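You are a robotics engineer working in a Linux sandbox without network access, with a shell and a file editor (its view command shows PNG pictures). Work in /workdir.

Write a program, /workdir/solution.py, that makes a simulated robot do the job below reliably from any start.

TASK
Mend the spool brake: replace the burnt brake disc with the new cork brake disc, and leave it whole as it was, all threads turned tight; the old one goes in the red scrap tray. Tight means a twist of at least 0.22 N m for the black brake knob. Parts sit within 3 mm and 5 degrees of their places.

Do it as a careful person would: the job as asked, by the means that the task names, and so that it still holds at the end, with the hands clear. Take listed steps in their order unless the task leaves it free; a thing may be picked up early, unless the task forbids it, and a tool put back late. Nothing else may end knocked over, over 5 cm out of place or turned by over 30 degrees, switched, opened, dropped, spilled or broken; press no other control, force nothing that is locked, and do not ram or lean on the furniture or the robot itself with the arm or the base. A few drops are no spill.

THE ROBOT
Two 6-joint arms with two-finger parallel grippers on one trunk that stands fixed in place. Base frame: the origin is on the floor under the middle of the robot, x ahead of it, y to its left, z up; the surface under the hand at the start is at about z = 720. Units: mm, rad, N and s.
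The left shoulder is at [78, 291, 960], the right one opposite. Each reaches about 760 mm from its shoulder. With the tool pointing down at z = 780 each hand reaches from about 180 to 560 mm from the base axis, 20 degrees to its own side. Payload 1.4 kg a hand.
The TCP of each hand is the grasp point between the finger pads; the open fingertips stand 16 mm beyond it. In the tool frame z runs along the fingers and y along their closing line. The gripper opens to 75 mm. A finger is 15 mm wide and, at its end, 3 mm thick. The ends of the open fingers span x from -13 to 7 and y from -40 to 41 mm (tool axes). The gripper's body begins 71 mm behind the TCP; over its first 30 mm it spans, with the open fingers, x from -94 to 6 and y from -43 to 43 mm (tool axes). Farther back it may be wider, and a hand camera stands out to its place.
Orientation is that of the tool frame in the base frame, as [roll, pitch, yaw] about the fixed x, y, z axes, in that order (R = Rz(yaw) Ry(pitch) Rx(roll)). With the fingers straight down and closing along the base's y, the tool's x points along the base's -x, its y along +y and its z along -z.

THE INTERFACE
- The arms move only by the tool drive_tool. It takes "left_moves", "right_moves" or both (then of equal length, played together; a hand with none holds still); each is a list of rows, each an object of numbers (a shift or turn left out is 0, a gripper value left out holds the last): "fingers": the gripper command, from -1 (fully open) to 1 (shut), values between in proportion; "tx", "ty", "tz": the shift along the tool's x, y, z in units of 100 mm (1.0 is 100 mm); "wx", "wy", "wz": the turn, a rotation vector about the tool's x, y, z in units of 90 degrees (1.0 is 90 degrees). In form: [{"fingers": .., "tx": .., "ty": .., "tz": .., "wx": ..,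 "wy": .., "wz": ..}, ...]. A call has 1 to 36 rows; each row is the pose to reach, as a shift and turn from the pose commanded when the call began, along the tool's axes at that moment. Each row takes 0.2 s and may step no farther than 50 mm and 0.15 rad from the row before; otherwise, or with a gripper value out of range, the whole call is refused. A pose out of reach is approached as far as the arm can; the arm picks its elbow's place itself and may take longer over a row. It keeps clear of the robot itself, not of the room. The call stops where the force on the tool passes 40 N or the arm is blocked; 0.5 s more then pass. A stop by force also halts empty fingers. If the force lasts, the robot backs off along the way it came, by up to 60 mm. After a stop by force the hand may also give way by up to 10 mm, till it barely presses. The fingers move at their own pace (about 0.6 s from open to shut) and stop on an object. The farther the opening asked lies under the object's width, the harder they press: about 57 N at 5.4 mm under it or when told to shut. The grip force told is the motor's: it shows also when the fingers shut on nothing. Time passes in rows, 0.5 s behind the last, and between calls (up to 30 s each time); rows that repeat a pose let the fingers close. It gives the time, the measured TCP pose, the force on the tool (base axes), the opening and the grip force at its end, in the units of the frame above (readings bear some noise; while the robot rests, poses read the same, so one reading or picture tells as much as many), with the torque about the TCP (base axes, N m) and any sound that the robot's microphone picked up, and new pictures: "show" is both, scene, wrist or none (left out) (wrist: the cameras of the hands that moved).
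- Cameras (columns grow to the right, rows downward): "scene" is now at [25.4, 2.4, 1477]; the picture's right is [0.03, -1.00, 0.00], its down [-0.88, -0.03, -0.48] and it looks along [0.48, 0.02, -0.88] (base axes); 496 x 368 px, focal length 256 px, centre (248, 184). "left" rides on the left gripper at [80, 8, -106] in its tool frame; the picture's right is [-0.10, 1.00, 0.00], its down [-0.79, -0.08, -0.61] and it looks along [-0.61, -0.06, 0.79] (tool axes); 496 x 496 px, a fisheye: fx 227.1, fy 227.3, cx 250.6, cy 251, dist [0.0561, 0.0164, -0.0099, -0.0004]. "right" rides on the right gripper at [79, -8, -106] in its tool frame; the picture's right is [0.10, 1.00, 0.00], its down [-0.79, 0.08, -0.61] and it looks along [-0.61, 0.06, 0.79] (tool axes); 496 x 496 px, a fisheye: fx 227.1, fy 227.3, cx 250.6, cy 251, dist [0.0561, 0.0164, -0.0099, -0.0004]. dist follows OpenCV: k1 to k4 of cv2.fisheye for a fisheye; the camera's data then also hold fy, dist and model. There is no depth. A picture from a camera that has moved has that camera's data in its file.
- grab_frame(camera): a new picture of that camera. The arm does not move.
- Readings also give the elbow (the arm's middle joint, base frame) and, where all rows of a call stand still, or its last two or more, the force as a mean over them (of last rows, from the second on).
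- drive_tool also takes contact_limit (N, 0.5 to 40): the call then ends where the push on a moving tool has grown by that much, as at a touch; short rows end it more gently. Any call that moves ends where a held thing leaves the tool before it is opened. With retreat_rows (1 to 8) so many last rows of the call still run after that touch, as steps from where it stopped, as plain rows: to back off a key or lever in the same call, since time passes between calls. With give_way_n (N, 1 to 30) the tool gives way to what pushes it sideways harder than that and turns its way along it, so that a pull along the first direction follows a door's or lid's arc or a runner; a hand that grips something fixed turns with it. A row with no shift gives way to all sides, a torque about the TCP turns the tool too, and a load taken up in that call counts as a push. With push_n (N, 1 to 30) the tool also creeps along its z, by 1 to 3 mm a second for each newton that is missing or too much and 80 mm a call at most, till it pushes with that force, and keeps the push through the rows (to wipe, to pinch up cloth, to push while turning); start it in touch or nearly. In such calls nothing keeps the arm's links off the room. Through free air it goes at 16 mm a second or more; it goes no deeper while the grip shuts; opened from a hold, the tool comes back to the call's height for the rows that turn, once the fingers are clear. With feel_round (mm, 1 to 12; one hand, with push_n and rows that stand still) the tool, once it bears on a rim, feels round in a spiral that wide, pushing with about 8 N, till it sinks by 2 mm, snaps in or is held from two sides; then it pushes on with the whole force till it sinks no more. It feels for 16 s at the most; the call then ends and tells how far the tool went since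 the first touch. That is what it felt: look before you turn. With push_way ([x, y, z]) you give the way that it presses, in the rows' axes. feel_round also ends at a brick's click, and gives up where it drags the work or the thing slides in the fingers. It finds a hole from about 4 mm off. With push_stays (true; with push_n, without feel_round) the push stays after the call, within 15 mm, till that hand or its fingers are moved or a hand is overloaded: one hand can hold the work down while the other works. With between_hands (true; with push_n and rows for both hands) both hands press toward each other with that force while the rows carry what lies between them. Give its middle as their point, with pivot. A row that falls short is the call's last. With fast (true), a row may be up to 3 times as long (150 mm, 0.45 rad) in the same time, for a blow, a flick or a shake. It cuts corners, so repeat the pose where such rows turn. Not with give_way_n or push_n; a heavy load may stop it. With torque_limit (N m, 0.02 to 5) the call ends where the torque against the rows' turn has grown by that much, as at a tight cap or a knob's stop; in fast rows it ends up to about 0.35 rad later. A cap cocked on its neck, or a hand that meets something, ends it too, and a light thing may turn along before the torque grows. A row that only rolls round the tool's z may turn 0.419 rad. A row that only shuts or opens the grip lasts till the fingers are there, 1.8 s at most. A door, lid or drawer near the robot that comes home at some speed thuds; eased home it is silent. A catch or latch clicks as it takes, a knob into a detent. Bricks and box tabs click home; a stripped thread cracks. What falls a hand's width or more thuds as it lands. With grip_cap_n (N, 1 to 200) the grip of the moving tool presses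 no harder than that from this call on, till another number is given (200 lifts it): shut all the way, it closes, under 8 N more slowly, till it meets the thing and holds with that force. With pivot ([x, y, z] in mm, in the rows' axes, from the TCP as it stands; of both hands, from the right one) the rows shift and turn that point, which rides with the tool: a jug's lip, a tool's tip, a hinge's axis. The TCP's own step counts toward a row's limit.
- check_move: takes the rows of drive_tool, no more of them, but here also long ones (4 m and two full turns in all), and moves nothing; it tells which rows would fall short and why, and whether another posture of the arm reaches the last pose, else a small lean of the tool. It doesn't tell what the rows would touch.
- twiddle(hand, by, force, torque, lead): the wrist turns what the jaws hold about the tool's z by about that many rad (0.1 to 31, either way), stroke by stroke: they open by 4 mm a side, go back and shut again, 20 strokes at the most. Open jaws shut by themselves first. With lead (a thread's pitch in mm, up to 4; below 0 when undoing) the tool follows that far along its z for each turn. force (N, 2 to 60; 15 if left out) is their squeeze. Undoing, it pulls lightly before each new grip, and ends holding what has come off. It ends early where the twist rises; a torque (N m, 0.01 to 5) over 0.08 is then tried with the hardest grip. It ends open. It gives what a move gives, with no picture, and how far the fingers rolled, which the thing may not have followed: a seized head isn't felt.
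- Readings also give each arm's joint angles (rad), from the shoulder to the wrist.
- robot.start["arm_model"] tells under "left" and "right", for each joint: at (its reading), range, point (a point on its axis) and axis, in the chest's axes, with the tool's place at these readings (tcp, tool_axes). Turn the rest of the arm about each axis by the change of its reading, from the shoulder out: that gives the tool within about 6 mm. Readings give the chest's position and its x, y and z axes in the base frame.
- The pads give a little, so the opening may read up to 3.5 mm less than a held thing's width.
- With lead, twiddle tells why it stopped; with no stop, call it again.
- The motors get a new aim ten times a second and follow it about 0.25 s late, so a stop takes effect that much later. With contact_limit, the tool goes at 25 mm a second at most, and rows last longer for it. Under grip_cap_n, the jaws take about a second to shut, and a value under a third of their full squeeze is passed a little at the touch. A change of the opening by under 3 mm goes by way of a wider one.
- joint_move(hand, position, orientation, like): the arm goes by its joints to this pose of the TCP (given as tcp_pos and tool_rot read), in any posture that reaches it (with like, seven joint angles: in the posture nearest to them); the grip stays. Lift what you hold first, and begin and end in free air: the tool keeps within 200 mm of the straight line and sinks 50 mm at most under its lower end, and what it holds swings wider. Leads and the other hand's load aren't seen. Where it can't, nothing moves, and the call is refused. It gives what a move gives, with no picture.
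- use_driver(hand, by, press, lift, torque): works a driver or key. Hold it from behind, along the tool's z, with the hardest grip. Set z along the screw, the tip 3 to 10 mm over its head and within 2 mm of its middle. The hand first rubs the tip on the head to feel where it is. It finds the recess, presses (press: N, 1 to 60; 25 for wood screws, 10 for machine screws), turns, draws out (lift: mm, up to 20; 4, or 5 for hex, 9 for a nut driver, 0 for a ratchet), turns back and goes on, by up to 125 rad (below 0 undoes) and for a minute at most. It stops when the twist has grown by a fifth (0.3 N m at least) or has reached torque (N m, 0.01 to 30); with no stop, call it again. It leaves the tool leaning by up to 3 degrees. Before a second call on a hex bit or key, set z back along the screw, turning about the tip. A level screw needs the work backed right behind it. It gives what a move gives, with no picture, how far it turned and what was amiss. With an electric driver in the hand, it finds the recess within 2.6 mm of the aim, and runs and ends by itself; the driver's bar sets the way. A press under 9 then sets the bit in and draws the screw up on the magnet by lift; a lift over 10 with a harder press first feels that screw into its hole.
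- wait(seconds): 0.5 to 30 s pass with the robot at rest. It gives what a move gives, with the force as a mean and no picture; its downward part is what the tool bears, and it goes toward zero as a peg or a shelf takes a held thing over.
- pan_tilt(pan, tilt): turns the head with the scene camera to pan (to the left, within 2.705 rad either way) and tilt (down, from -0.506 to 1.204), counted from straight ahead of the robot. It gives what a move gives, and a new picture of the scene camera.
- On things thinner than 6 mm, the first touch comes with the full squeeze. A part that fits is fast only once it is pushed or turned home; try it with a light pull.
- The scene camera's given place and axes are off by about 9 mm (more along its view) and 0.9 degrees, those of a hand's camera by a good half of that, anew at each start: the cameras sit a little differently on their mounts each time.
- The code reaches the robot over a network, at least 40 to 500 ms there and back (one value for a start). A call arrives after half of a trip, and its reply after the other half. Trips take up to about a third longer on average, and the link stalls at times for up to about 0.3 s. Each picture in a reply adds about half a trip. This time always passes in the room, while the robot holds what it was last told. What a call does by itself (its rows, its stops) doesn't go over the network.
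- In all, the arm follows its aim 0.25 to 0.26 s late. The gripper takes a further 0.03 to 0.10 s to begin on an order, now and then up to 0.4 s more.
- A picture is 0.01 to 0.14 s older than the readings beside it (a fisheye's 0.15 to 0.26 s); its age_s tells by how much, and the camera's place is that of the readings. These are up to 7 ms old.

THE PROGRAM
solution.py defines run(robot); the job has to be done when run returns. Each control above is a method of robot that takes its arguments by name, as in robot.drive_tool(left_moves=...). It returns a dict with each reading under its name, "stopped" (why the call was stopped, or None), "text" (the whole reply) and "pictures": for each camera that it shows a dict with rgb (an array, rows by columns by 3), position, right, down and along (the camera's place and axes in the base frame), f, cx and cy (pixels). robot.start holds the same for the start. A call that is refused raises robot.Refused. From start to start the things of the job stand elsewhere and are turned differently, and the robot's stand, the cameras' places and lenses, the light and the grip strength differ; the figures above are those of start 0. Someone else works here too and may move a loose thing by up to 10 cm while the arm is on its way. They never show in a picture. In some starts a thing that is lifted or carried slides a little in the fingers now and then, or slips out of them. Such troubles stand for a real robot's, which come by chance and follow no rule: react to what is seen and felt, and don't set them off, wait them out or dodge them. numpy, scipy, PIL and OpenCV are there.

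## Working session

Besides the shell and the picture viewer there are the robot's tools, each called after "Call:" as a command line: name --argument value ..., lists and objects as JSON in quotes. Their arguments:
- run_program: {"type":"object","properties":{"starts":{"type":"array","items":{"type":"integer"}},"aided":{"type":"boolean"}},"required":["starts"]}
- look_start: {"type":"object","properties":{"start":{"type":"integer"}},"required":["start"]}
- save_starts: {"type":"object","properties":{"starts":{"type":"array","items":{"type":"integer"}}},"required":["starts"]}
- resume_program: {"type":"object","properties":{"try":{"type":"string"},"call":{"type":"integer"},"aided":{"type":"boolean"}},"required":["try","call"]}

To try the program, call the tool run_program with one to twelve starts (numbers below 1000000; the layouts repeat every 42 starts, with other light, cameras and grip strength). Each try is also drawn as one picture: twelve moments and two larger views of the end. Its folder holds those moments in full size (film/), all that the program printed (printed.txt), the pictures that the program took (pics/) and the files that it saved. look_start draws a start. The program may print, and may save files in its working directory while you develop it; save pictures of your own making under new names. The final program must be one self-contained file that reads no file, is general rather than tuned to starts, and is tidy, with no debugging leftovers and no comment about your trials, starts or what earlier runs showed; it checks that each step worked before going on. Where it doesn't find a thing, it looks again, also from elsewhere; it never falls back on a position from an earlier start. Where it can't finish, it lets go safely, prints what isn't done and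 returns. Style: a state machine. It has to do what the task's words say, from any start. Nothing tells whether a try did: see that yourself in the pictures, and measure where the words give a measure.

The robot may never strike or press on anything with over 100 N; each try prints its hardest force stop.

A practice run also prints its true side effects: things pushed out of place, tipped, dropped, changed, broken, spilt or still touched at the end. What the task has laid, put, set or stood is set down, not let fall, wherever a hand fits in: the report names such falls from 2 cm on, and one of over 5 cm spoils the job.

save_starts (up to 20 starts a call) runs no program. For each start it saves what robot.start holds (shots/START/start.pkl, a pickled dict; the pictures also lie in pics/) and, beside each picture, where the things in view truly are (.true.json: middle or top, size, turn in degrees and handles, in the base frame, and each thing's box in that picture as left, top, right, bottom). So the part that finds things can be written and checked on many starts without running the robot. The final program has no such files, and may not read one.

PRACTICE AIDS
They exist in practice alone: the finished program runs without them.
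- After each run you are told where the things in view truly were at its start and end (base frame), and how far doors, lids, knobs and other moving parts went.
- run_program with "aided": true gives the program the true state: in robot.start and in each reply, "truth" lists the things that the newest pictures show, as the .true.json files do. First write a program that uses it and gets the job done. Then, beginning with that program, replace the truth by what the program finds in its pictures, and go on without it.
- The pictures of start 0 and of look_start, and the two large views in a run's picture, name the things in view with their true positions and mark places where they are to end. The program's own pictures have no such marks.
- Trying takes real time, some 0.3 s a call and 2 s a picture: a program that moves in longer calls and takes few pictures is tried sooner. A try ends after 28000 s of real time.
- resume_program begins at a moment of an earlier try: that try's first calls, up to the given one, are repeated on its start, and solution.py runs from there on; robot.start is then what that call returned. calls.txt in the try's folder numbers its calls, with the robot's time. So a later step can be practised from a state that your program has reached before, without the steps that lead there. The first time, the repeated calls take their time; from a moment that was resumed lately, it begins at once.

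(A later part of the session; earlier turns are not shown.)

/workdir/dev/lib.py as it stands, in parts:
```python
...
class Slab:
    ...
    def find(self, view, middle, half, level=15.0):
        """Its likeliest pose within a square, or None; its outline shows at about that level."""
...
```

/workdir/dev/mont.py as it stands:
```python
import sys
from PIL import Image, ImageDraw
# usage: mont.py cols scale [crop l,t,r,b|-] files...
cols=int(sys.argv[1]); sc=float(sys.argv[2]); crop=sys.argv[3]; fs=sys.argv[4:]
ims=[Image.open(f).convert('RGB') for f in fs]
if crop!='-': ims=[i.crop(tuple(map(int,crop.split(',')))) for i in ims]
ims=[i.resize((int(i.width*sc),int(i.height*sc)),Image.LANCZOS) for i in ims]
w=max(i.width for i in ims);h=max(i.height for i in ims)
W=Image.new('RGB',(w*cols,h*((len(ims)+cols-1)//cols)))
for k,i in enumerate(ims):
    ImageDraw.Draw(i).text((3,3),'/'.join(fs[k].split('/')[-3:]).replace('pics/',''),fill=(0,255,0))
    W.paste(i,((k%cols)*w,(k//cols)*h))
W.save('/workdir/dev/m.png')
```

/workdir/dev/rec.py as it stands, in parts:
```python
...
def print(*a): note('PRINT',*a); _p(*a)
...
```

Call:
run_program --starts '[2151,2143,2144,2146,2147,2148,2150,2152,2154,2155,2156,2159]'

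```text
start 2151: the program ran to its end; ended at 725 s after 240 calls; force stops 0; side effects: none; picture: runs/057_start2151/film.png
truly, at the start (base frame, mm): orange spindle stand middle [246.0, -76.0, 761.0], turned -65.0 degrees; new cork brake disc middle [272.0, 203.0, 745.0], turned -101.0 degrees; grey spool hub middle [246.0, -76.0, 762.0], turned -65.0 degrees; red spring bush middle [246.0, -76.0, 786.0], turned -65.0 degrees; black brake knob middle [246.0, -76.0, 804.0], turned -65.0 degrees; brake scrap top [248.0, -291.0, 724.0], turned -87.0 degrees; peg board middle [288.0, 156.0, 735.0], turned -101.0 degrees; red scrap tray middle [248.0, -291.0, 735.0], turned -87.0 degrees; blue work t-shirt middle [332.0, -492.0, 768.0]; grey laundry tray middle [310.0, -500.0, 750.0], turned 180.0 degrees; spool brake leaflet middle [641.0, -12.0, 853.0], turned -92.0 degrees
truly, at the end (base frame, mm): orange spindle stand middle [245.0, -76.0, 761.0], turned -64.0 degrees; grey spool hub middle [246.0, -76.0, 762.0], turned -85.0 degrees; red spring bush middle [246.0, -77.0, 786.0], turned -65.0 degrees; black brake knob middle [245.0, -76.0, 804.0], turned -15.0 degrees; burnt brake disc middle [253.0, -302.0, 727.0], turned -95.0 degrees; brake scrap top [250.0, -300.0, 724.0], turned -87.0 degrees; blue work t-shirt middle [332.0, -492.0, 768.0]; folded blue t-shirt middle [327.0, 468.0, 749.0], turned -89.0 degrees; grey laundry tray middle [310.0, -500.0, 750.0], turned 180.0 degrees; folded blue t-shirt middle [332.0, 472.0, 729.0], turned -91.0 degrees; red scrap tray middle [250.0, -300.0, 735.0], turned -87.0 degrees; peg board middle [288.0, 156.0, 735.0], turned -101.0 degrees; red towel middle [599.0, -532.0, 735.0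]

start 2143: the program ran to its end; ended at 696 s after 236 calls; force stops 0; side effects: none; picture: runs/057_start2143/film.png
truly, at the start (base frame, mm): orange spindle stand middle [416.0, -15.0, 761.0], turned -98.0 degrees; new cork brake disc middle [432.0, 216.0, 745.0], turned -91.0 degrees; grey spool hub middle [416.0, -15.0, 762.0], turned -98.0 degrees; red spring bush middle [416.0, -15.0, 786.0], turned -98.0 degrees; black brake knob middle [416.0, -15.0, 804.0], turned -98.0 degrees; brake scrap top [421.0, -221.0, 724.0], turned -97.0 degrees; red scrap tray middle [421.0, -221.0, 735.0], turned -97.0 degrees; peg board middle [456.0, 172.0, 735.0], turned -91.0 degrees; blue work t-shirt middle [482.0, -442.0, 768.0]; grey laundry tray middle [460.0, -450.0, 750.0], turned 180.0 degrees
truly, at the end (base frame, mm): orange spindle stand middle [416.0, -15.0, 761.0], turned -98.0 degrees; grey spool hub middle [416.0, -15.0, 762.0], turned -98.0 degrees; red spring bush middle [416.0, -15.0, 786.0], turned -115.0 degrees; black brake knob middle [416.0, -15.0, 804.0], turned -44.0 degrees; burnt brake disc middle [421.0, -216.0, 727.0], turned -123.0 degrees; brake scrap top [420.0, -211.0, 724.0], turned -97.0 degrees; blue work t-shirt middle [482.0, -442.0, 768.0]; grey laundry tray middle [460.0, -450.0, 750.0], turned 180.0 degrees; folded blue t-shirt middle [477.0, 518.0, 749.0], turned -89.0 degrees; folded blue t-shirt middle [482.0, 522.0, 729.0], turned -91.0 degrees; red scrap tray middle [420.0, -211.0, 735.0], turned -97.0 degrees

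start 2144: the program ran to its end; ended at 718 s after 242 calls; force stops 0; side effects: none; picture: runs/057_start2144/film.png
truly, at the start (base frame, mm): orange spindle stand middle [418.0, -90.0, 761.0], turned -85.0 degrees; new cork brake disc middle [434.0, 151.0, 745.0], turned -91.0 degrees; grey spool hub middle [418.0, -90.0, 762.0], turned -85.0 degrees; red spring bush middle [418.0, -90.0, 786.0], turned -85.0 degrees; black brake knob middle [418.0, -90.0, 804.0], turned -85.0 degrees; brake scrap top [473.0, -280.0, 724.0], turned -58.0 degrees; red scrap tray middle [473.0, -280.0, 735.0], turned -58.0 degrees; peg board middle [458.0, 107.0, 735.0], turned -91.0 degrees; blue work t-shirt middle [482.0, -542.0, 768.0]; grey laundry tray middle [460.0, -550.0, 750.0], turned 180.0 degrees
truly, at the end (base frame, mm): orange spindle stand middle [405.0, -103.0, 761.0], turned -79.0 degrees; new cork brake disc middle [405.0, -103.0, 741.0], turned -117.0 degrees; grey spool hub middle [405.0, -103.0, 762.0], turned -80.0 degrees; red spring bush middle [405.0, -103.0, 786.0], turned -80.0 degrees; black brake knob middle [405.0, -103.0, 804.0], turned -8.0 degrees; burnt brake disc middle [478.0, -278.0, 727.0], turned -103.0 degrees; brake scrap top [473.0, -280.0, 724.0], turned -58.0 degrees; blue work t-shirt middle [482.0, -542.0, 768.0]; grey laundry tray middle [460.0, -550.0, 750.0], turned 180.0 degrees; folded blue t-shirt middle [477.0, 418.0, 749.0], turned -89.0 degrees; folded blue t-shirt middle [482.0, 422.0, 729.0], turned -91.0 degrees; red scrap tray middle [473.0, -280.0, 735.0], turned -58.0 degrees

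start 2146: the program ran to its end; ended at 747 s after 247 calls; force stops 0; side effects: none; picture: runs/057_start2146/film.png
truly, at the start (base frame, mm): orange spindle stand middle [467.0, -103.0, 761.0], turned -91.0 degrees; new cork brake disc middle [371.0, 197.0, 745.0], turned -95.0 degrees; grey spool hub middle [467.0, -103.0, 762.0], turned -91.0 degrees; red spring bush middle [467.0, -103.0, 786.0], turned -91.0 degrees; black brake knob middle [467.0, -103.0, 804.0], turned -91.0 degrees; brake scrap top [418.0, -285.0, 724.0], turned -82.0 degrees; peg board middle [393.0, 152.0, 735.0], turned -95.0 degrees; red scrap tray middle [418.0, -285.0, 735.0], turned -82.0 degrees; blue work t-shirt middle [382.0, -492.0, 768.0]; grey laundry tray middle [360.0, -500.0, 750.0], turned 180.0 degrees; spool brake leaflet middle [683.0, 41.0, 853.0], turned -82.0 degrees
truly, at the end (base frame, mm): orange spindle stand middle [467.0, -103.0, 761.0], turned -91.0 degrees; new cork brake disc middle [467.0, -103.0, 741.0], turned -125.0 degrees; grey spool hub middle [467.0, -103.0, 762.0], turned -88.0 degrees; red spring bush middle [467.0, -104.0, 786.0], turned -91.0 degrees; black brake knob middle [467.0, -103.0, 804.0], turned -29.0 degrees; burnt brake disc middle [422.0, -290.0, 727.0], turned -116.0 degrees; brake scrap top [420.0, -293.0, 724.0], turned -82.0 degrees; blue work t-shirt middle [382.0, -492.0, 768.0]; folded blue t-shirt middle [377.0, 468.0, 749.0], turned -89.0 degrees; grey laundry tray middle [360.0, -500.0, 750.0], turned 180.0 degrees; folded blue t-shirt middle [382.0, 472.0, 729.0], turned -91.0 degrees; red scrap tray middle [420.0, -293.0, 735.0], turned -82.0 degrees; peg board middle [393.0, 152.0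, 735.0], turned -95.0 degrees

start 2147: the program ran to its end; ended at 700 s after 244 calls; force stops 0; side effects: none; picture: runs/057_start2147/film.png
truly, at the start (base frame, mm): orange spindle stand middle [402.0, -81.0, 761.0], turned -52.0 degrees; new cork brake disc middle [355.0, 175.0, 745.0], turned -91.0 degrees; grey spool hub middle [402.0, -81.0, 762.0], turned -52.0 degrees; red spring bush middle [402.0, -81.0, 786.0], turned -52.0 degrees; black brake knob middle [402.0, -81.0, 804.0], turned -52.0 degrees; brake scrap top [520.0, -312.0, 724.0], turned -74.0 degrees; peg board middle [379.0, 131.0, 735.0], turned -91.0 degrees; red scrap tray middle [520.0, -312.0, 735.0], turned -74.0 degrees; folded blue t-shirt middle [427.0, 418.0, 749.0], turned -89.0 degrees; blue work t-shirt middle [432.0, -542.0, 768.0]; folded blue t-shirt middle [432.0, 422.0, 729.0], turned -91.0 degrees; grey laundry tray middle [410.0, -550.0, 750.0], turned 180.0 degrees; spool brake leaflet middle [752.0, -97.0, 853.0], turned -84.0 degrees
truly, at the end (base frame, mm): orange spindle stand middle [402.0, -81.0, 761.0], turned -52.0 degrees; new cork brake disc middle [402.0, -82.0, 741.0], turned -120.0 degrees; grey spool hub middle [402.0, -81.0, 762.0], turned -51.0 degrees; red spring bush middle [402.0, -81.0, 786.0], turned -51.0 degrees; black brake knob middle [402.0, -81.0, 804.0], turned 6.0 degrees; burnt brake disc middle [523.0, -314.0, 727.0], turned -88.0 degrees; brake scrap top [520.0, -312.0, 724.0], turned -74.0 degrees; blue work t-shirt middle [432.0, -542.0, 768.0]; grey laundry tray middle [410.0, -550.0, 750.0], turned 180.0 degrees; folded blue t-shirt middle [427.0, 418.0, 749.0], turned -89.0 degrees; folded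 blue t-shirt middle [432.0, 422.0, 729.0], turned -91.0 degrees; red scrap tray middle [520.0, -312.0, 735.0], turned -74.0 degrees

start 2148: the program ran to its end; ended at 706 s after 232 calls; force stops 0; side effects: none; picture: runs/057_start2148/film.png
truly, at the start (base frame, mm): orange spindle stand middle [455.0, -86.0, 761.0], turned -109.0 degrees; new cork brake disc middle [409.0, 225.0, 745.0], turned -86.0 degrees; grey spool hub middle [455.0, -86.0, 762.0], turned -109.0 degrees; red spring bush middle [455.0, -86.0, 786.0], turned -109.0 degrees; black brake knob middle [455.0, -86.0, 804.0], turned -109.0 degrees; brake scrap top [464.0, -272.0, 724.0], turned -91.0 degrees; red scrap tray middle [464.0, -272.0, 735.0], turned -91.0 degrees; peg board middle [437.0, 183.0, 735.0], turned -86.0 degrees; blue work t-shirt middle [432.0, -492.0, 768.0]; grey laundry tray middle [410.0, -500.0, 750.0], turned 180.0 degrees
truly, at the end (base frame, mm): orange spindle stand middle [455.0, -86.0, 761.0], turned -109.0 degrees; new cork brake disc middle [455.0, -86.0, 741.0], turned -119.0 degrees; grey spool hub middle [454.0, -86.0, 762.0], turned -119.0 degrees; red spring bush middle [454.0, -86.0, 786.0], turned -109.0 degrees; black brake knob middle [455.0, -86.0, 804.0], turned -55.0 degrees; burnt brake disc middle [465.0, -272.0, 727.0], turned -134.0 degrees; brake scrap top [464.0, -270.0, 724.0], turned -91.0 degrees; blue work t-shirt middle [432.0, -492.0, 768.0]; folded blue t-shirt middle [427.0, 468.0, 749.0], turned -89.0 degrees; grey laundry tray middle [410.0, -500.0, 750.0], turned 180.0 degrees; folded blue t-shirt middle [432.0, 472.0, 729.0], turned -91.0 degrees; red scrap tray middle [464.0, -270.0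, 735.0], turned -91.0 degrees; peg board middle [437.0, 183.0, 735.0], turned -86.0 degrees

start 2150: the program ran to its end; ended at 795 s after 271 calls; force stops 0; side effects: none; picture: runs/057_start2150/film.png
truly, at the start (base frame, mm): orange spindle stand middle [522.0, 24.0, 761.0], turned -73.0 degrees; new cork brake disc middle [400.0, 268.0, 745.0], turned -92.0 degrees; grey spool hub middle [522.0, 24.0, 762.0], turned -73.0 degrees; red spring bush middle [522.0, 24.0, 786.0], turned -73.0 degrees; black brake knob middle [522.0, 24.0, 804.0], turned -73.0 degrees; brake scrap top [398.0, -220.0, 724.0], turned -108.0 degrees; red scrap tray middle [398.0, -220.0, 735.0], turned -108.0 degrees; peg board middle [424.0, 224.0, 735.0], turned -92.0 degrees; blue work t-shirt middle [482.0, -442.0, 768.0]; grey laundry tray middle [460.0, -450.0, 750.0], turned 180.0 degrees
truly, at the end (base frame, mm): orange spindle stand middle [522.0, 23.0, 761.0], turned -73.0 degrees; grey spool hub middle [522.0, 24.0, 762.0], turned -74.0 degrees; red spring bush middle [523.0, 23.0, 786.0], turned -73.0 degrees; black brake knob middle [522.0, 23.0, 804.0], turned -7.0 degrees; burnt brake disc middle [404.0, -225.0, 727.0], turned -100.0 degrees; brake scrap top [399.0, -222.0, 724.0], turned -108.0 degrees; blue work t-shirt middle [482.0, -442.0, 768.0]; grey laundry tray middle [460.0, -450.0, 750.0], turned 180.0 degrees; folded blue t-shirt middle [477.0, 518.0, 749.0], turned -89.0 degrees; folded blue t-shirt middle [482.0, 522.0, 729.0], turned -91.0 degrees; red scrap tray middle [399.0, -222.0, 735.0], turned -108.0 degrees; peg board middle [424.0, 224.0, 735.0], turned -92.0 degrees

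start 2152: the program ran to its end; ended at 564 s after 182 calls; force stops 0; side effects: none; picture: runs/057_start2152/film.png
truly, at the start (base frame, mm): orange spindle stand middle [363.0, -107.0, 761.0], turned -97.0 degrees; new cork brake disc middle [305.0, 149.0, 745.0], turned -84.0 degrees; grey spool hub middle [363.0, -107.0, 762.0], turned -97.0 degrees; red spring bush middle [363.0, -107.0, 786.0], turned -97.0 degrees; black brake knob middle [363.0, -107.0, 804.0], turned -97.0 degrees; brake scrap top [255.0, -296.0, 724.0], turned -94.0 degrees; peg board middle [334.0, 109.0, 735.0], turned -84.0 degrees; red scrap tray middle [255.0, -296.0, 735.0], turned -94.0 degrees; blue work t-shirt middle [332.0, -542.0, 768.0]; grey laundry tray middle [310.0, -550.0, 750.0], turned 180.0 degrees; spool brake leaflet middle [651.0, -49.0, 853.0], turned -89.0 degrees; folded blue t-shirt middle [327.0, 418.0, 749.0], turned -89.0 degrees; folded blue t-shirt middle [332.0, 422.0, 729.0], turned -91.0 degrees
truly, at the end (base frame, mm): orange spindle stand middle [363.0, -107.0, 761.0], turned -96.0 degrees; new cork brake disc middle [363.0, -108.0, 741.0], turned -114.0 degrees; grey spool hub middle [363.0, -108.0, 762.0], turned -97.0 degrees; red spring bush middle [363.0, -107.0, 786.0], turned -98.0 degrees; black brake knob middle [442.0, -154.0, 739.0], turned 29.0 degrees; burnt brake disc middle [247.0, -295.0, 727.0], turned 172.0 degrees; brake scrap top [247.0, -300.0, 724.0], turned -94.0 degrees; blue work t-shirt middle [332.0, -542.0, 768.0]; folded blue t-shirt middle [327.0, 418.0, 749.0], turned -89.0 degrees; grey laundry tray middle [310.0, -550.0, 750.0], turned 180.0 degrees; folded blue t-shirt middle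 [332.0, 422.0, 729.0], turned -91.0 degrees; red scrap tray middle [247.0, -300.0, 735.0], turned -94.0 degrees; red towel middle [598.0, -582.0, 735.0]
Gave up (the knob is not where it was). Not done: fitting the knob, tightening the knob

start 2154: the program ran to its end; ended at 703 s after 227 calls; force stops 0; side effects: none; picture: runs/057_start2154/film.png
truly, at the start (base frame, mm): orange spindle stand middle [419.0, 199.0, 761.0], turned -9.0 degrees; new cork brake disc middle [209.0, 398.0, 745.0], turned -42.0 degrees; grey spool hub middle [419.0, 199.0, 762.0], turned -9.0 degrees; red spring bush middle [419.0, 199.0, 786.0], turned -9.0 degrees; black brake knob middle [419.0, 199.0, 804.0], turned -9.0 degrees; brake scrap top [615.0, 88.0, 724.0], turned -33.0 degrees; peg board middle [257.0, 388.0, 735.0], turned -42.0 degrees; folded blue t-shirt middle [77.0, 597.0, 749.0], turned -44.0 degrees; red scrap tray middle [615.0, 88.0, 735.0], turned -33.0 degrees; folded blue t-shirt middle [78.0, 604.0, 729.0], turned -46.0 degrees; spool brake leaflet middle [672.0, 445.0, 853.0], turned -52.0 degrees
truly, at the end (base frame, mm): orange spindle stand middle [418.0, 199.0, 761.0], turned -10.0 degrees; grey spool hub middle [419.0, 199.0, 762.0], turned -8.0 degrees; red spring bush middle [419.0, 199.0, 786.0], turned -8.0 degrees; black brake knob middle [418.0, 199.0, 804.0], turned 57.0 degrees; burnt brake disc middle [607.0, 92.0, 727.0], turned -13.0 degrees; brake scrap top [615.0, 89.0, 724.0], turned -33.0 degrees; peg board middle [257.0, 388.0, 735.0], turned -42.0 degrees; folded blue t-shirt middle [77.0, 597.0, 749.0], turned -44.0 degrees; folded blue t-shirt middle [78.0, 604.0, 729.0], turned -46.0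 degrees; yellow tray middle [343.0, 767.0, 735.0], turned -135.0 degrees

start 2155: the program ran to its end; ended at 809 s after 240 calls; force stops 0; side effects: none; picture: runs/057_start2155/film.png
truly, at the start (base frame, mm): orange spindle stand middle [428.0, -10.0, 761.0], turned -56.0 degrees; new cork brake disc middle [374.0, 274.0, 745.0], turned -100.0 degrees; grey spool hub middle [428.0, -10.0, 762.0], turned -56.0 degrees; red spring bush middle [428.0, -10.0, 786.0], turned -56.0 degrees; black brake knob middle [428.0, -10.0, 804.0], turned -56.0 degrees; brake scrap top [478.0, -239.0, 724.0], turned -89.0 degrees; peg board middle [391.0, 228.0, 735.0], turned -100.0 degrees; red scrap tray middle [478.0, -239.0, 735.0], turned -89.0 degrees
truly, at the end (base frame, mm): orange spindle stand middle [429.0, -10.0, 761.0], turned -57.0 degrees; grey spool hub middle [428.0, -10.0, 762.0], turned -56.0 degrees; red spring bush middle [428.0, -10.0, 786.0], turned -57.0 degrees; black brake knob middle [429.0, -10.0, 804.0], turned 2.0 degrees; burnt brake disc middle [480.0, -240.0, 727.0], turned -86.0 degrees; brake scrap top [478.0, -241.0, 724.0], turned -89.0 degrees; blue work t-shirt middle [432.0, -442.0, 768.0]; folded blue t-shirt middle [427.0, 518.0, 749.0], turned -89.0 degrees; grey laundry tray middle [410.0, -450.0, 750.0], turned 180.0 degrees; folded blue t-shirt middle [432.0, 522.0, 729.0], turned -91.0 degrees; peg board middle [391.0, 228.0, 735.0], turned -100.0 degrees; red scrap tray middle [478.0, -241.0, 735.0], turned -89.0 degrees

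start 2156: the program ran to its end; ended at 737 s after 222 calls; force stops 0; side effects: none; picture: runs/057_start2156/film.png
truly, at the start (base frame, mm): orange spindle stand middle [365.0, -142.0, 761.0], turned -95.0 degrees; new cork brake disc middle [247.0, 111.0, 745.0], turned -89.0 degrees; grey spool hub middle [365.0, -142.0, 762.0], turned -95.0 degrees; red spring bush middle [365.0, -142.0, 786.0], turned -95.0 degrees; black brake knob middle [365.0, -142.0, 804.0], turned -95.0 degrees; brake scrap top [251.0, -333.0, 724.0], turned -97.0 degrees; peg board middle [273.0, 69.0, 735.0], turned -89.0 degrees; red scrap tray middle [251.0, -333.0, 735.0], turned -97.0 degrees; spool brake leaflet middle [623.0, -122.0, 853.0], turned -98.0 degrees; blue work t-shirt middle [332.0, -592.0, 768.0]; folded blue t-shirt middle [327.0, 368.0, 749.0], turned -89.0 degrees; folded blue t-shirt middle [332.0, 372.0, 729.0], turned -91.0 degrees; grey laundry tray middle [310.0, -600.0, 750.0], turned 180.0 degrees
truly, at the end (base frame, mm): orange spindle stand middle [365.0, -143.0, 761.0], turned -95.0 degrees; new cork brake disc middle [365.0, -143.0, 741.0], turned -128.0 degrees; grey spool hub middle [365.0, -143.0, 762.0], turned -100.0 degrees; red spring bush middle [365.0, -143.0, 786.0], turned -96.0 degrees; black brake knob middle [365.0, -143.0, 804.0], turned -38.0 degrees; burnt brake disc middle [249.0, -335.0, 727.0], turned 170.0 degrees; brake scrap top [245.0, -335.0, 724.0], turned -97.0 degrees; blue work t-shirt middle [332.0, -592.0, 768.0]; folded blue t-shirt middle [327.0, 368.0, 749.0], turned -89.0 degrees; grey laundry tray middle [310.0, -600.0, 750.0], turned 180.0 degrees; folded blue t-shirt middle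 [332.0, 372.0, 729.0], turned -91.0 degrees; red scrap tray middle [245.0, -335.0, 735.0], turned -97.0 degrees; red towel middle [598.0, -632.0, 735.0]

start 2159: the program ran to its end; ended at 742 s after 244 calls; force stops 0; side effects: none; picture: runs/057_start2159/film.png
truly, at the start (base frame, mm): orange spindle stand middle [500.0, -134.0, 761.0], turned -112.0 degrees; new cork brake disc middle [450.0, 178.0, 745.0], turned -90.0 degrees; grey spool hub middle [500.0, -134.0, 762.0], turned -112.0 degrees; red spring bush middle [500.0, -134.0, 786.0], turned -112.0 degrees; black brake knob middle [500.0, -134.0, 804.0], turned -112.0 degrees; brake scrap top [404.0, -339.0, 724.0], turned -95.0 degrees; red scrap tray middle [404.0, -339.0, 735.0], turned -95.0 degrees; peg board middle [475.0, 135.0, 735.0], turned -90.0 degrees; blue work t-shirt middle [482.0, -542.0, 768.0]; grey laundry tray middle [460.0, -550.0, 750.0], turned 180.0 degrees
truly, at the end (base frame, mm): orange spindle stand middle [500.0, -134.0, 761.0], turned -112.0 degrees; new cork brake disc middle [500.0, -134.0, 741.0], turned -121.0 degrees; grey spool hub middle [500.0, -134.0, 762.0], turned -112.0 degrees; red spring bush middle [500.0, -134.0, 786.0], turned -126.0 degrees; black brake knob middle [500.0, -134.0, 804.0], turned -50.0 degrees; burnt brake disc middle [406.0, -340.0, 727.0], turned -140.0 degrees; brake scrap top [404.0, -341.0, 724.0], turned -94.0 degrees; blue work t-shirt middle [482.0, -542.0, 768.0]; grey laundry tray middle [460.0, -550.0, 750.0], turned 180.0 degrees; folded blue t-shirt middle [477.0, 418.0, 749.0], turned -89.0 degrees; folded blue t-shirt middle [482.0, 422.0, 729.0], turned -91.0 degrees; red scrap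 tray middle [404.0, -341.0, 735.0], turned -94.0 degrees
```

```bash
cd /workdir; sed -n '135,185p' runs/057_start2152/calls.txt | cut -c1-150 | tr '\n' ';'; ls runs/057_start2152/pics/*.png | tail -42 | xargs -n1 basename | tr '\n' ' '; cd dev; python3 mont.py 6 0.66 - $(ls ../runs/057_start2152/pics/*.png | tail -30 | head -24)
```

```text
135 448.2 s drive_tool;136 451.2 s drive_tool;137 453.1 s drive_tool;138 455.7 s drive_tool;139 458.4 s drive_tool;140 460.6 s drive_tool;141 465.0 s drive_tool;142 466.8 s drive_tool;143 468.1 s drive_tool;144 470.2 s drive_tool;145 473.9 s drive_tool;146 475.7 s drive_tool;147 478.4 s drive_tool;148 480.7 s drive_tool;149 484.3 s drive_tool;150 486.0 s drive_tool;151 488.5 s drive_tool;152 490.9 s drive_tool;153 494.4 s drive_tool;154 496.2 s drive_tool;155 498.7 s drive_tool;156 500.6 s drive_tool;157 504.0 s drive_tool;158 505.9 s drive_tool;159 508.4 s drive_tool;160 510.3 s drive_tool;161 513.4 s drive_tool;162 515.4 s drive_tool;163 518.1 s drive_tool;164 520.1 s drive_tool;165 523.3 s drive_tool;166 525.1 s drive_tool;167 527.6 s drive_tool;168 530.0 s drive_tool;169 533.0 s drive_tool;170 534.8 s drive_tool;171 537.3 s drive_tool;172 539.2 s drive_tool;173 542.5 s drive_tool;174 544.4 s drive_tool;175 546.9 s drive_tool;176 549.2 s drive_tool;177 552.3 s drive_tool;178 554.1 s drive_tool;179 556.6 s drive_tool;180 557.7 s drive_tool;181 559.3 s drive_tool;182 564.2 s drive_tool;146_right.png 147_right.png 150_right.png 152_right.png 153_right.png 154_right.png 156_right.png 157_right.png 158_right.png 159_right.png 160_right.png 162_right.png 163_right.png 166_right.png 167_right.png 168_right.png 169_right.png 171_right.png 172_right.png 174_right.png 175_right.png 176_right.png 177_right.png 178_right.png 181_right.png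 182_right.png 186_right.png 187_right.png 190_right.png 191_right.png 194_right.png 195_right.png 199_right.png 200_right.png 203_right.png 204_right.png 207_right.png 208_right.png 212_right.png 213_right.png 216_right.png 217_right.png 
```

View /workdir/dev/m.png

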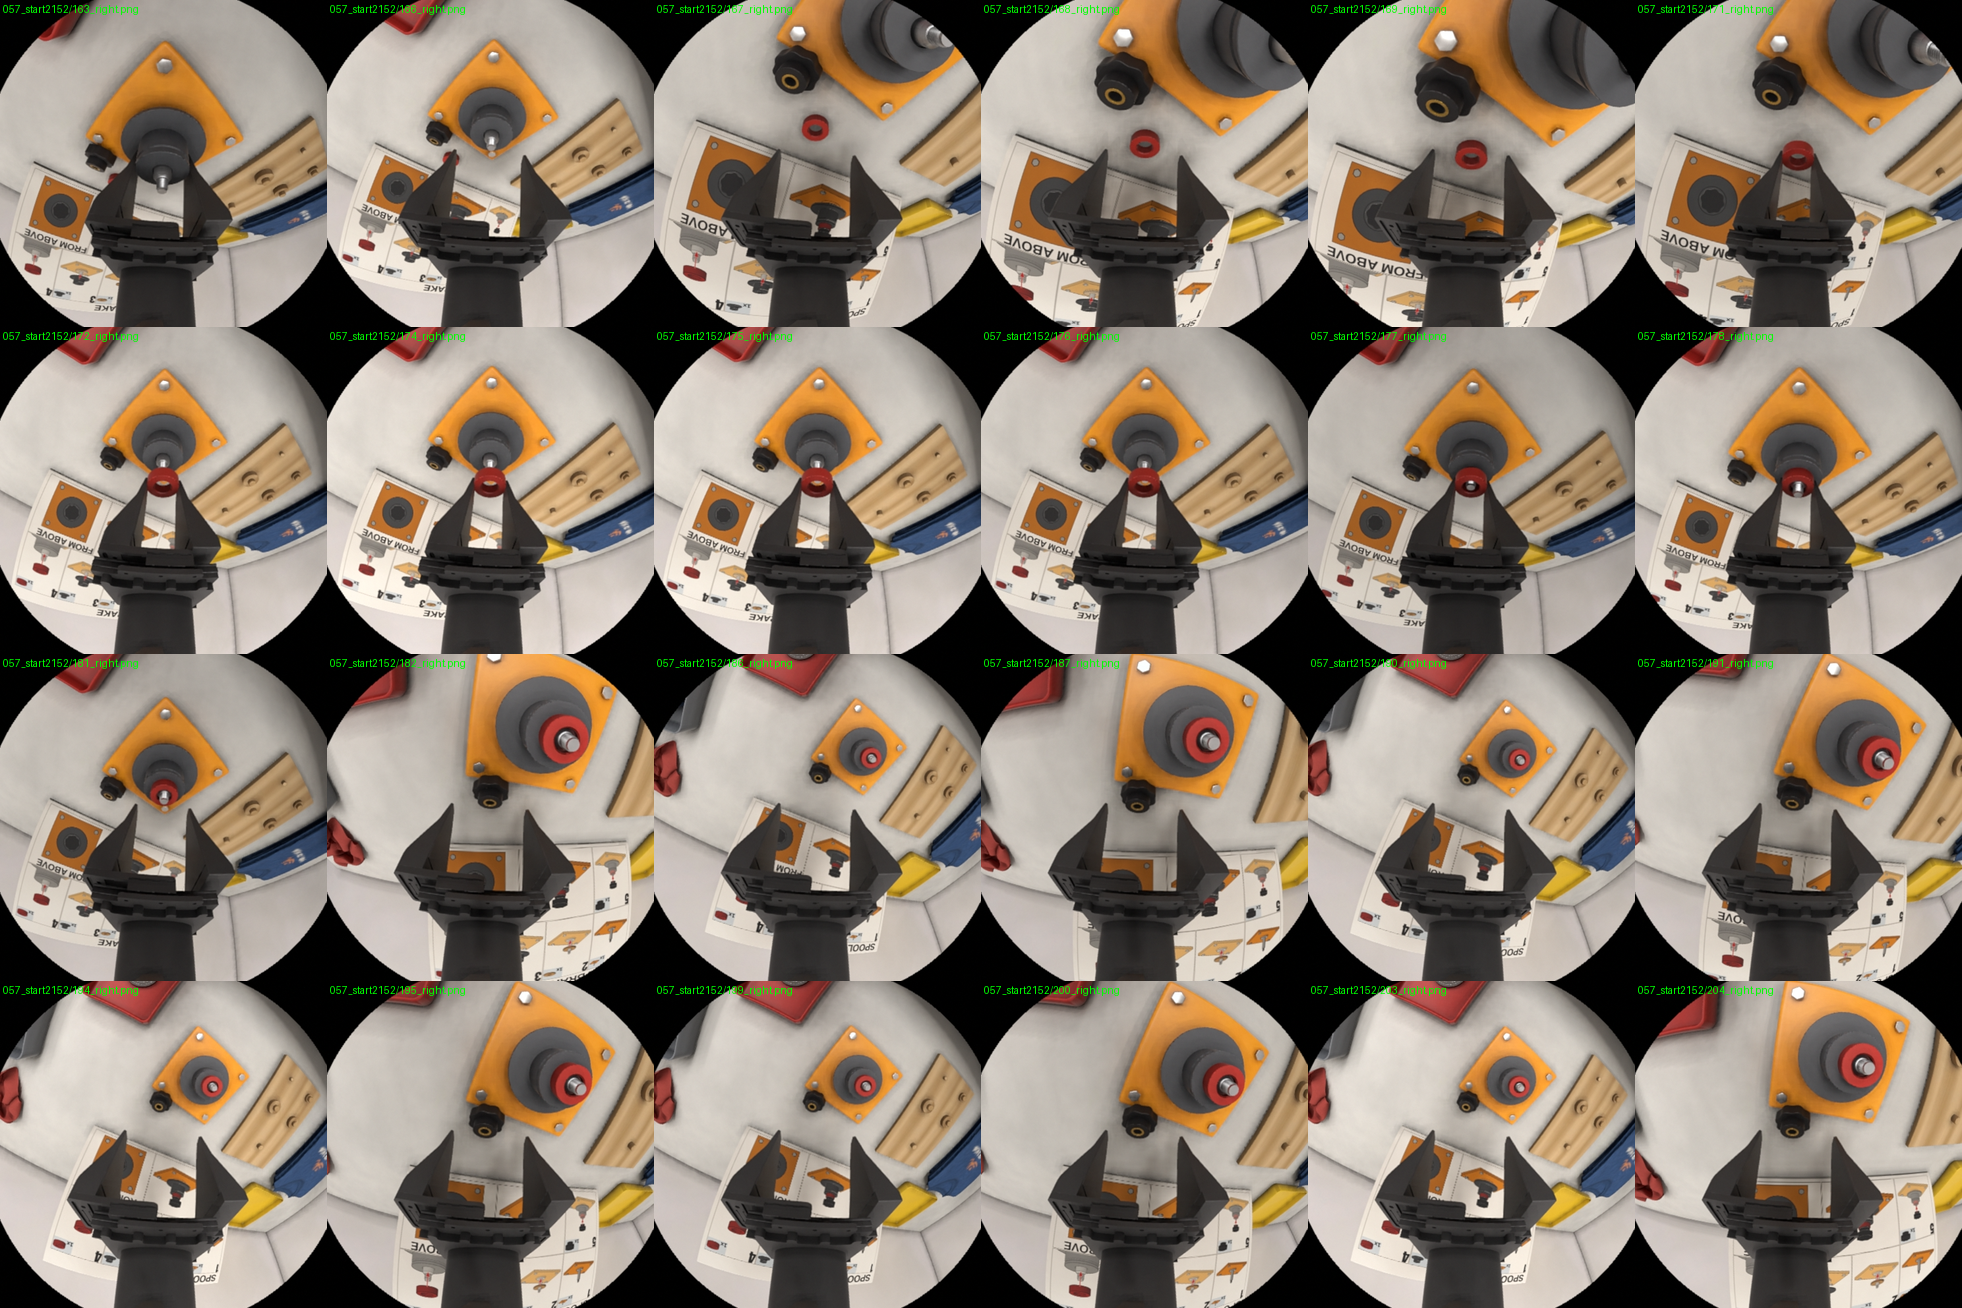

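```bash
cd /workdir; sed -n '58,80p' runs/057_start2152/calls.txt | cut -c1-150 | tr '\n' ';'; ls runs/057_start2152/pics/*.png | head -30 | xargs -n1 basename | tr '\n' ' '; cd dev; python3 mont.py 4 1 - $(ls ../runs/057_start2152/pics/*.png | sed -n 11,22p)
```

```text
58 241.2 s drive_tool;59 244.9 s drive_tool;60 249.7 s drive_tool;61 253.5 s drive_tool;62 254.8 s drive_tool;63 255.9 s drive_tool;64 260.8 s drive_tool;65 262.3 s drive_tool;66 264.7 s drive_tool;67 266.6 s drive_tool;68 269.8 s drive_tool;69 272.7 s drive_tool;70 274.8 s drive_tool;71 276.6 s drive_tool;72 279.5 s drive_tool;73 283.1 s drive_tool;74 288.0 s drive_tool;75 289.5 s drive_tool;76 290.8 s drive_tool;77 292.9 s drive_tool;78 296.3 s drive_tool;79 299.2 s drive_tool;80 301.8 s drive_tool;000_left.png 000_right.png 000_scene.png 004_scene.png 005_left.png 007_left.png 010_right.png 011_right.png 013_right.png 014_right.png 015_right.png 017_right.png 018_right.png 090_right.png 091_right.png 094_right.png 095_right.png 097_right.png 098_right.png 100_right.png 101_right.png 106_right.png 107_right.png 108_right.png 109_right.png 112_right.png 113_right.png 117_right.png 119_right.png 120_right.png 
```

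View /workdir/dev/m.png

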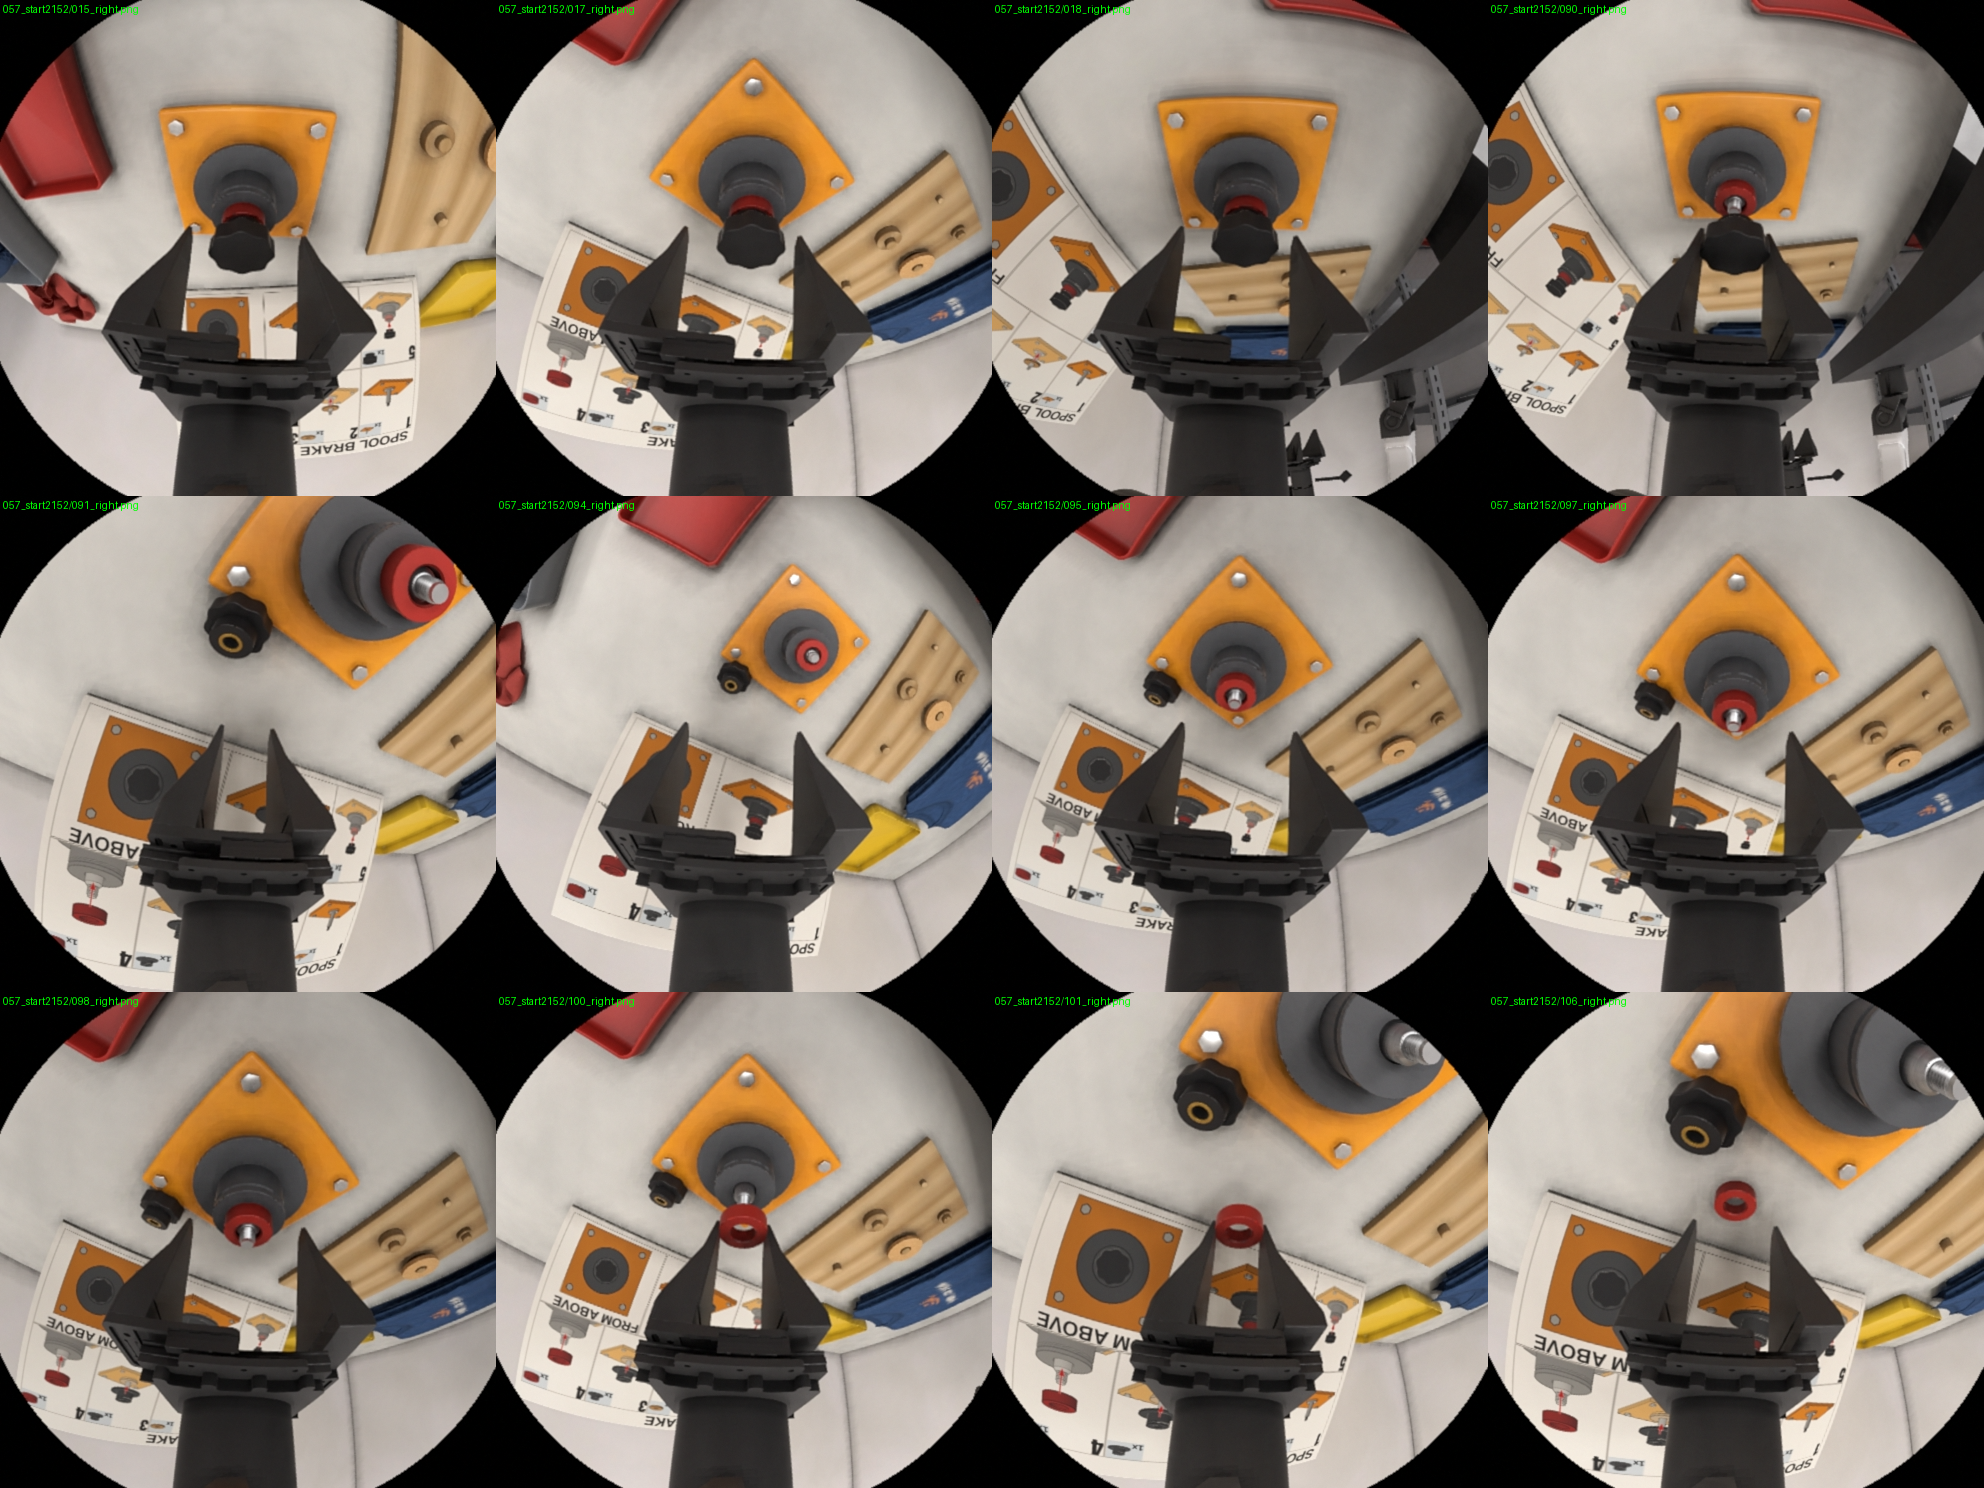

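```bash
cd /workdir; python3 - <<'EOF'
import glob,re
n=0
for f in sorted(glob.glob('runs/*/out.txt')):
    L=open(f).read().split('\n'); st=None
    if not any('tighten_knob' in l or 'PRINT' in l for l in L) or not any('survey' in l for l in L): continue
    n+=1
    for i,l in enumerate(L):
        if 'STATE' in l: st=l.split()[-1]
        if 'TROUBLE' in l and ('left the tool' in l or 'not between' in l):
            key={'knob':'knob','bush':'bush','hub':'hub','burnt':'burnt disc','cork':'cork disc'}[next(k for k in('knob','bush','hub','burnt','cork') if k in st)]
            nx=next((m for m in L[i:] if (' part '+key in m or 'seated '+key in m) and 'TRUE' in m),'')
            print(f[5:-8],l[:9],st,nx[nx.find('TRUE'):])
print(n)
EOF
cd dev; python3 mont.py 10 0.4 - $(ls ../runs/057_start2144/pics/*.png | sed -n 7,96p)
```

```text
017_start90  63  249  park_knob TRUE [-127, -83, 0] t0 y-143
020_start106 125  426  fit_hub TRUE [-126, -94, 0] t0 y-133
021_start115  82  289  park_hub TRUE [-2, -3, 60] t13 y-134
022_start115  93  315  scrap_burnt_disc TRUE [0, -1, 18] t0 y-135
025_start134 124  413  fit_hub TRUE [-137, -46, 0] t0 y-90
026_start134  86  308  park_hub TRUE [0, 0, 24] t0 y-76
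027_start154  72  268  park_bush TRUE [0, 0, 60] t0 y-45
053_start2099 111  398  fit_cork_disc TRUE [1, 0, 18] t0 y-132
054_start2016  75  265  park_bush TRUE [0, 0, 60] t0 y-126
054_start2025  98  347  scrap_burnt_disc TRUE [0, 0, 18] t0 y-60
054_start2028 122  379  fit_hub TRUE [18, 152, 0] t0 y10
054_start2034  87  329  park_hub TRUE [0, 0, 24] t0 y-61
102
```

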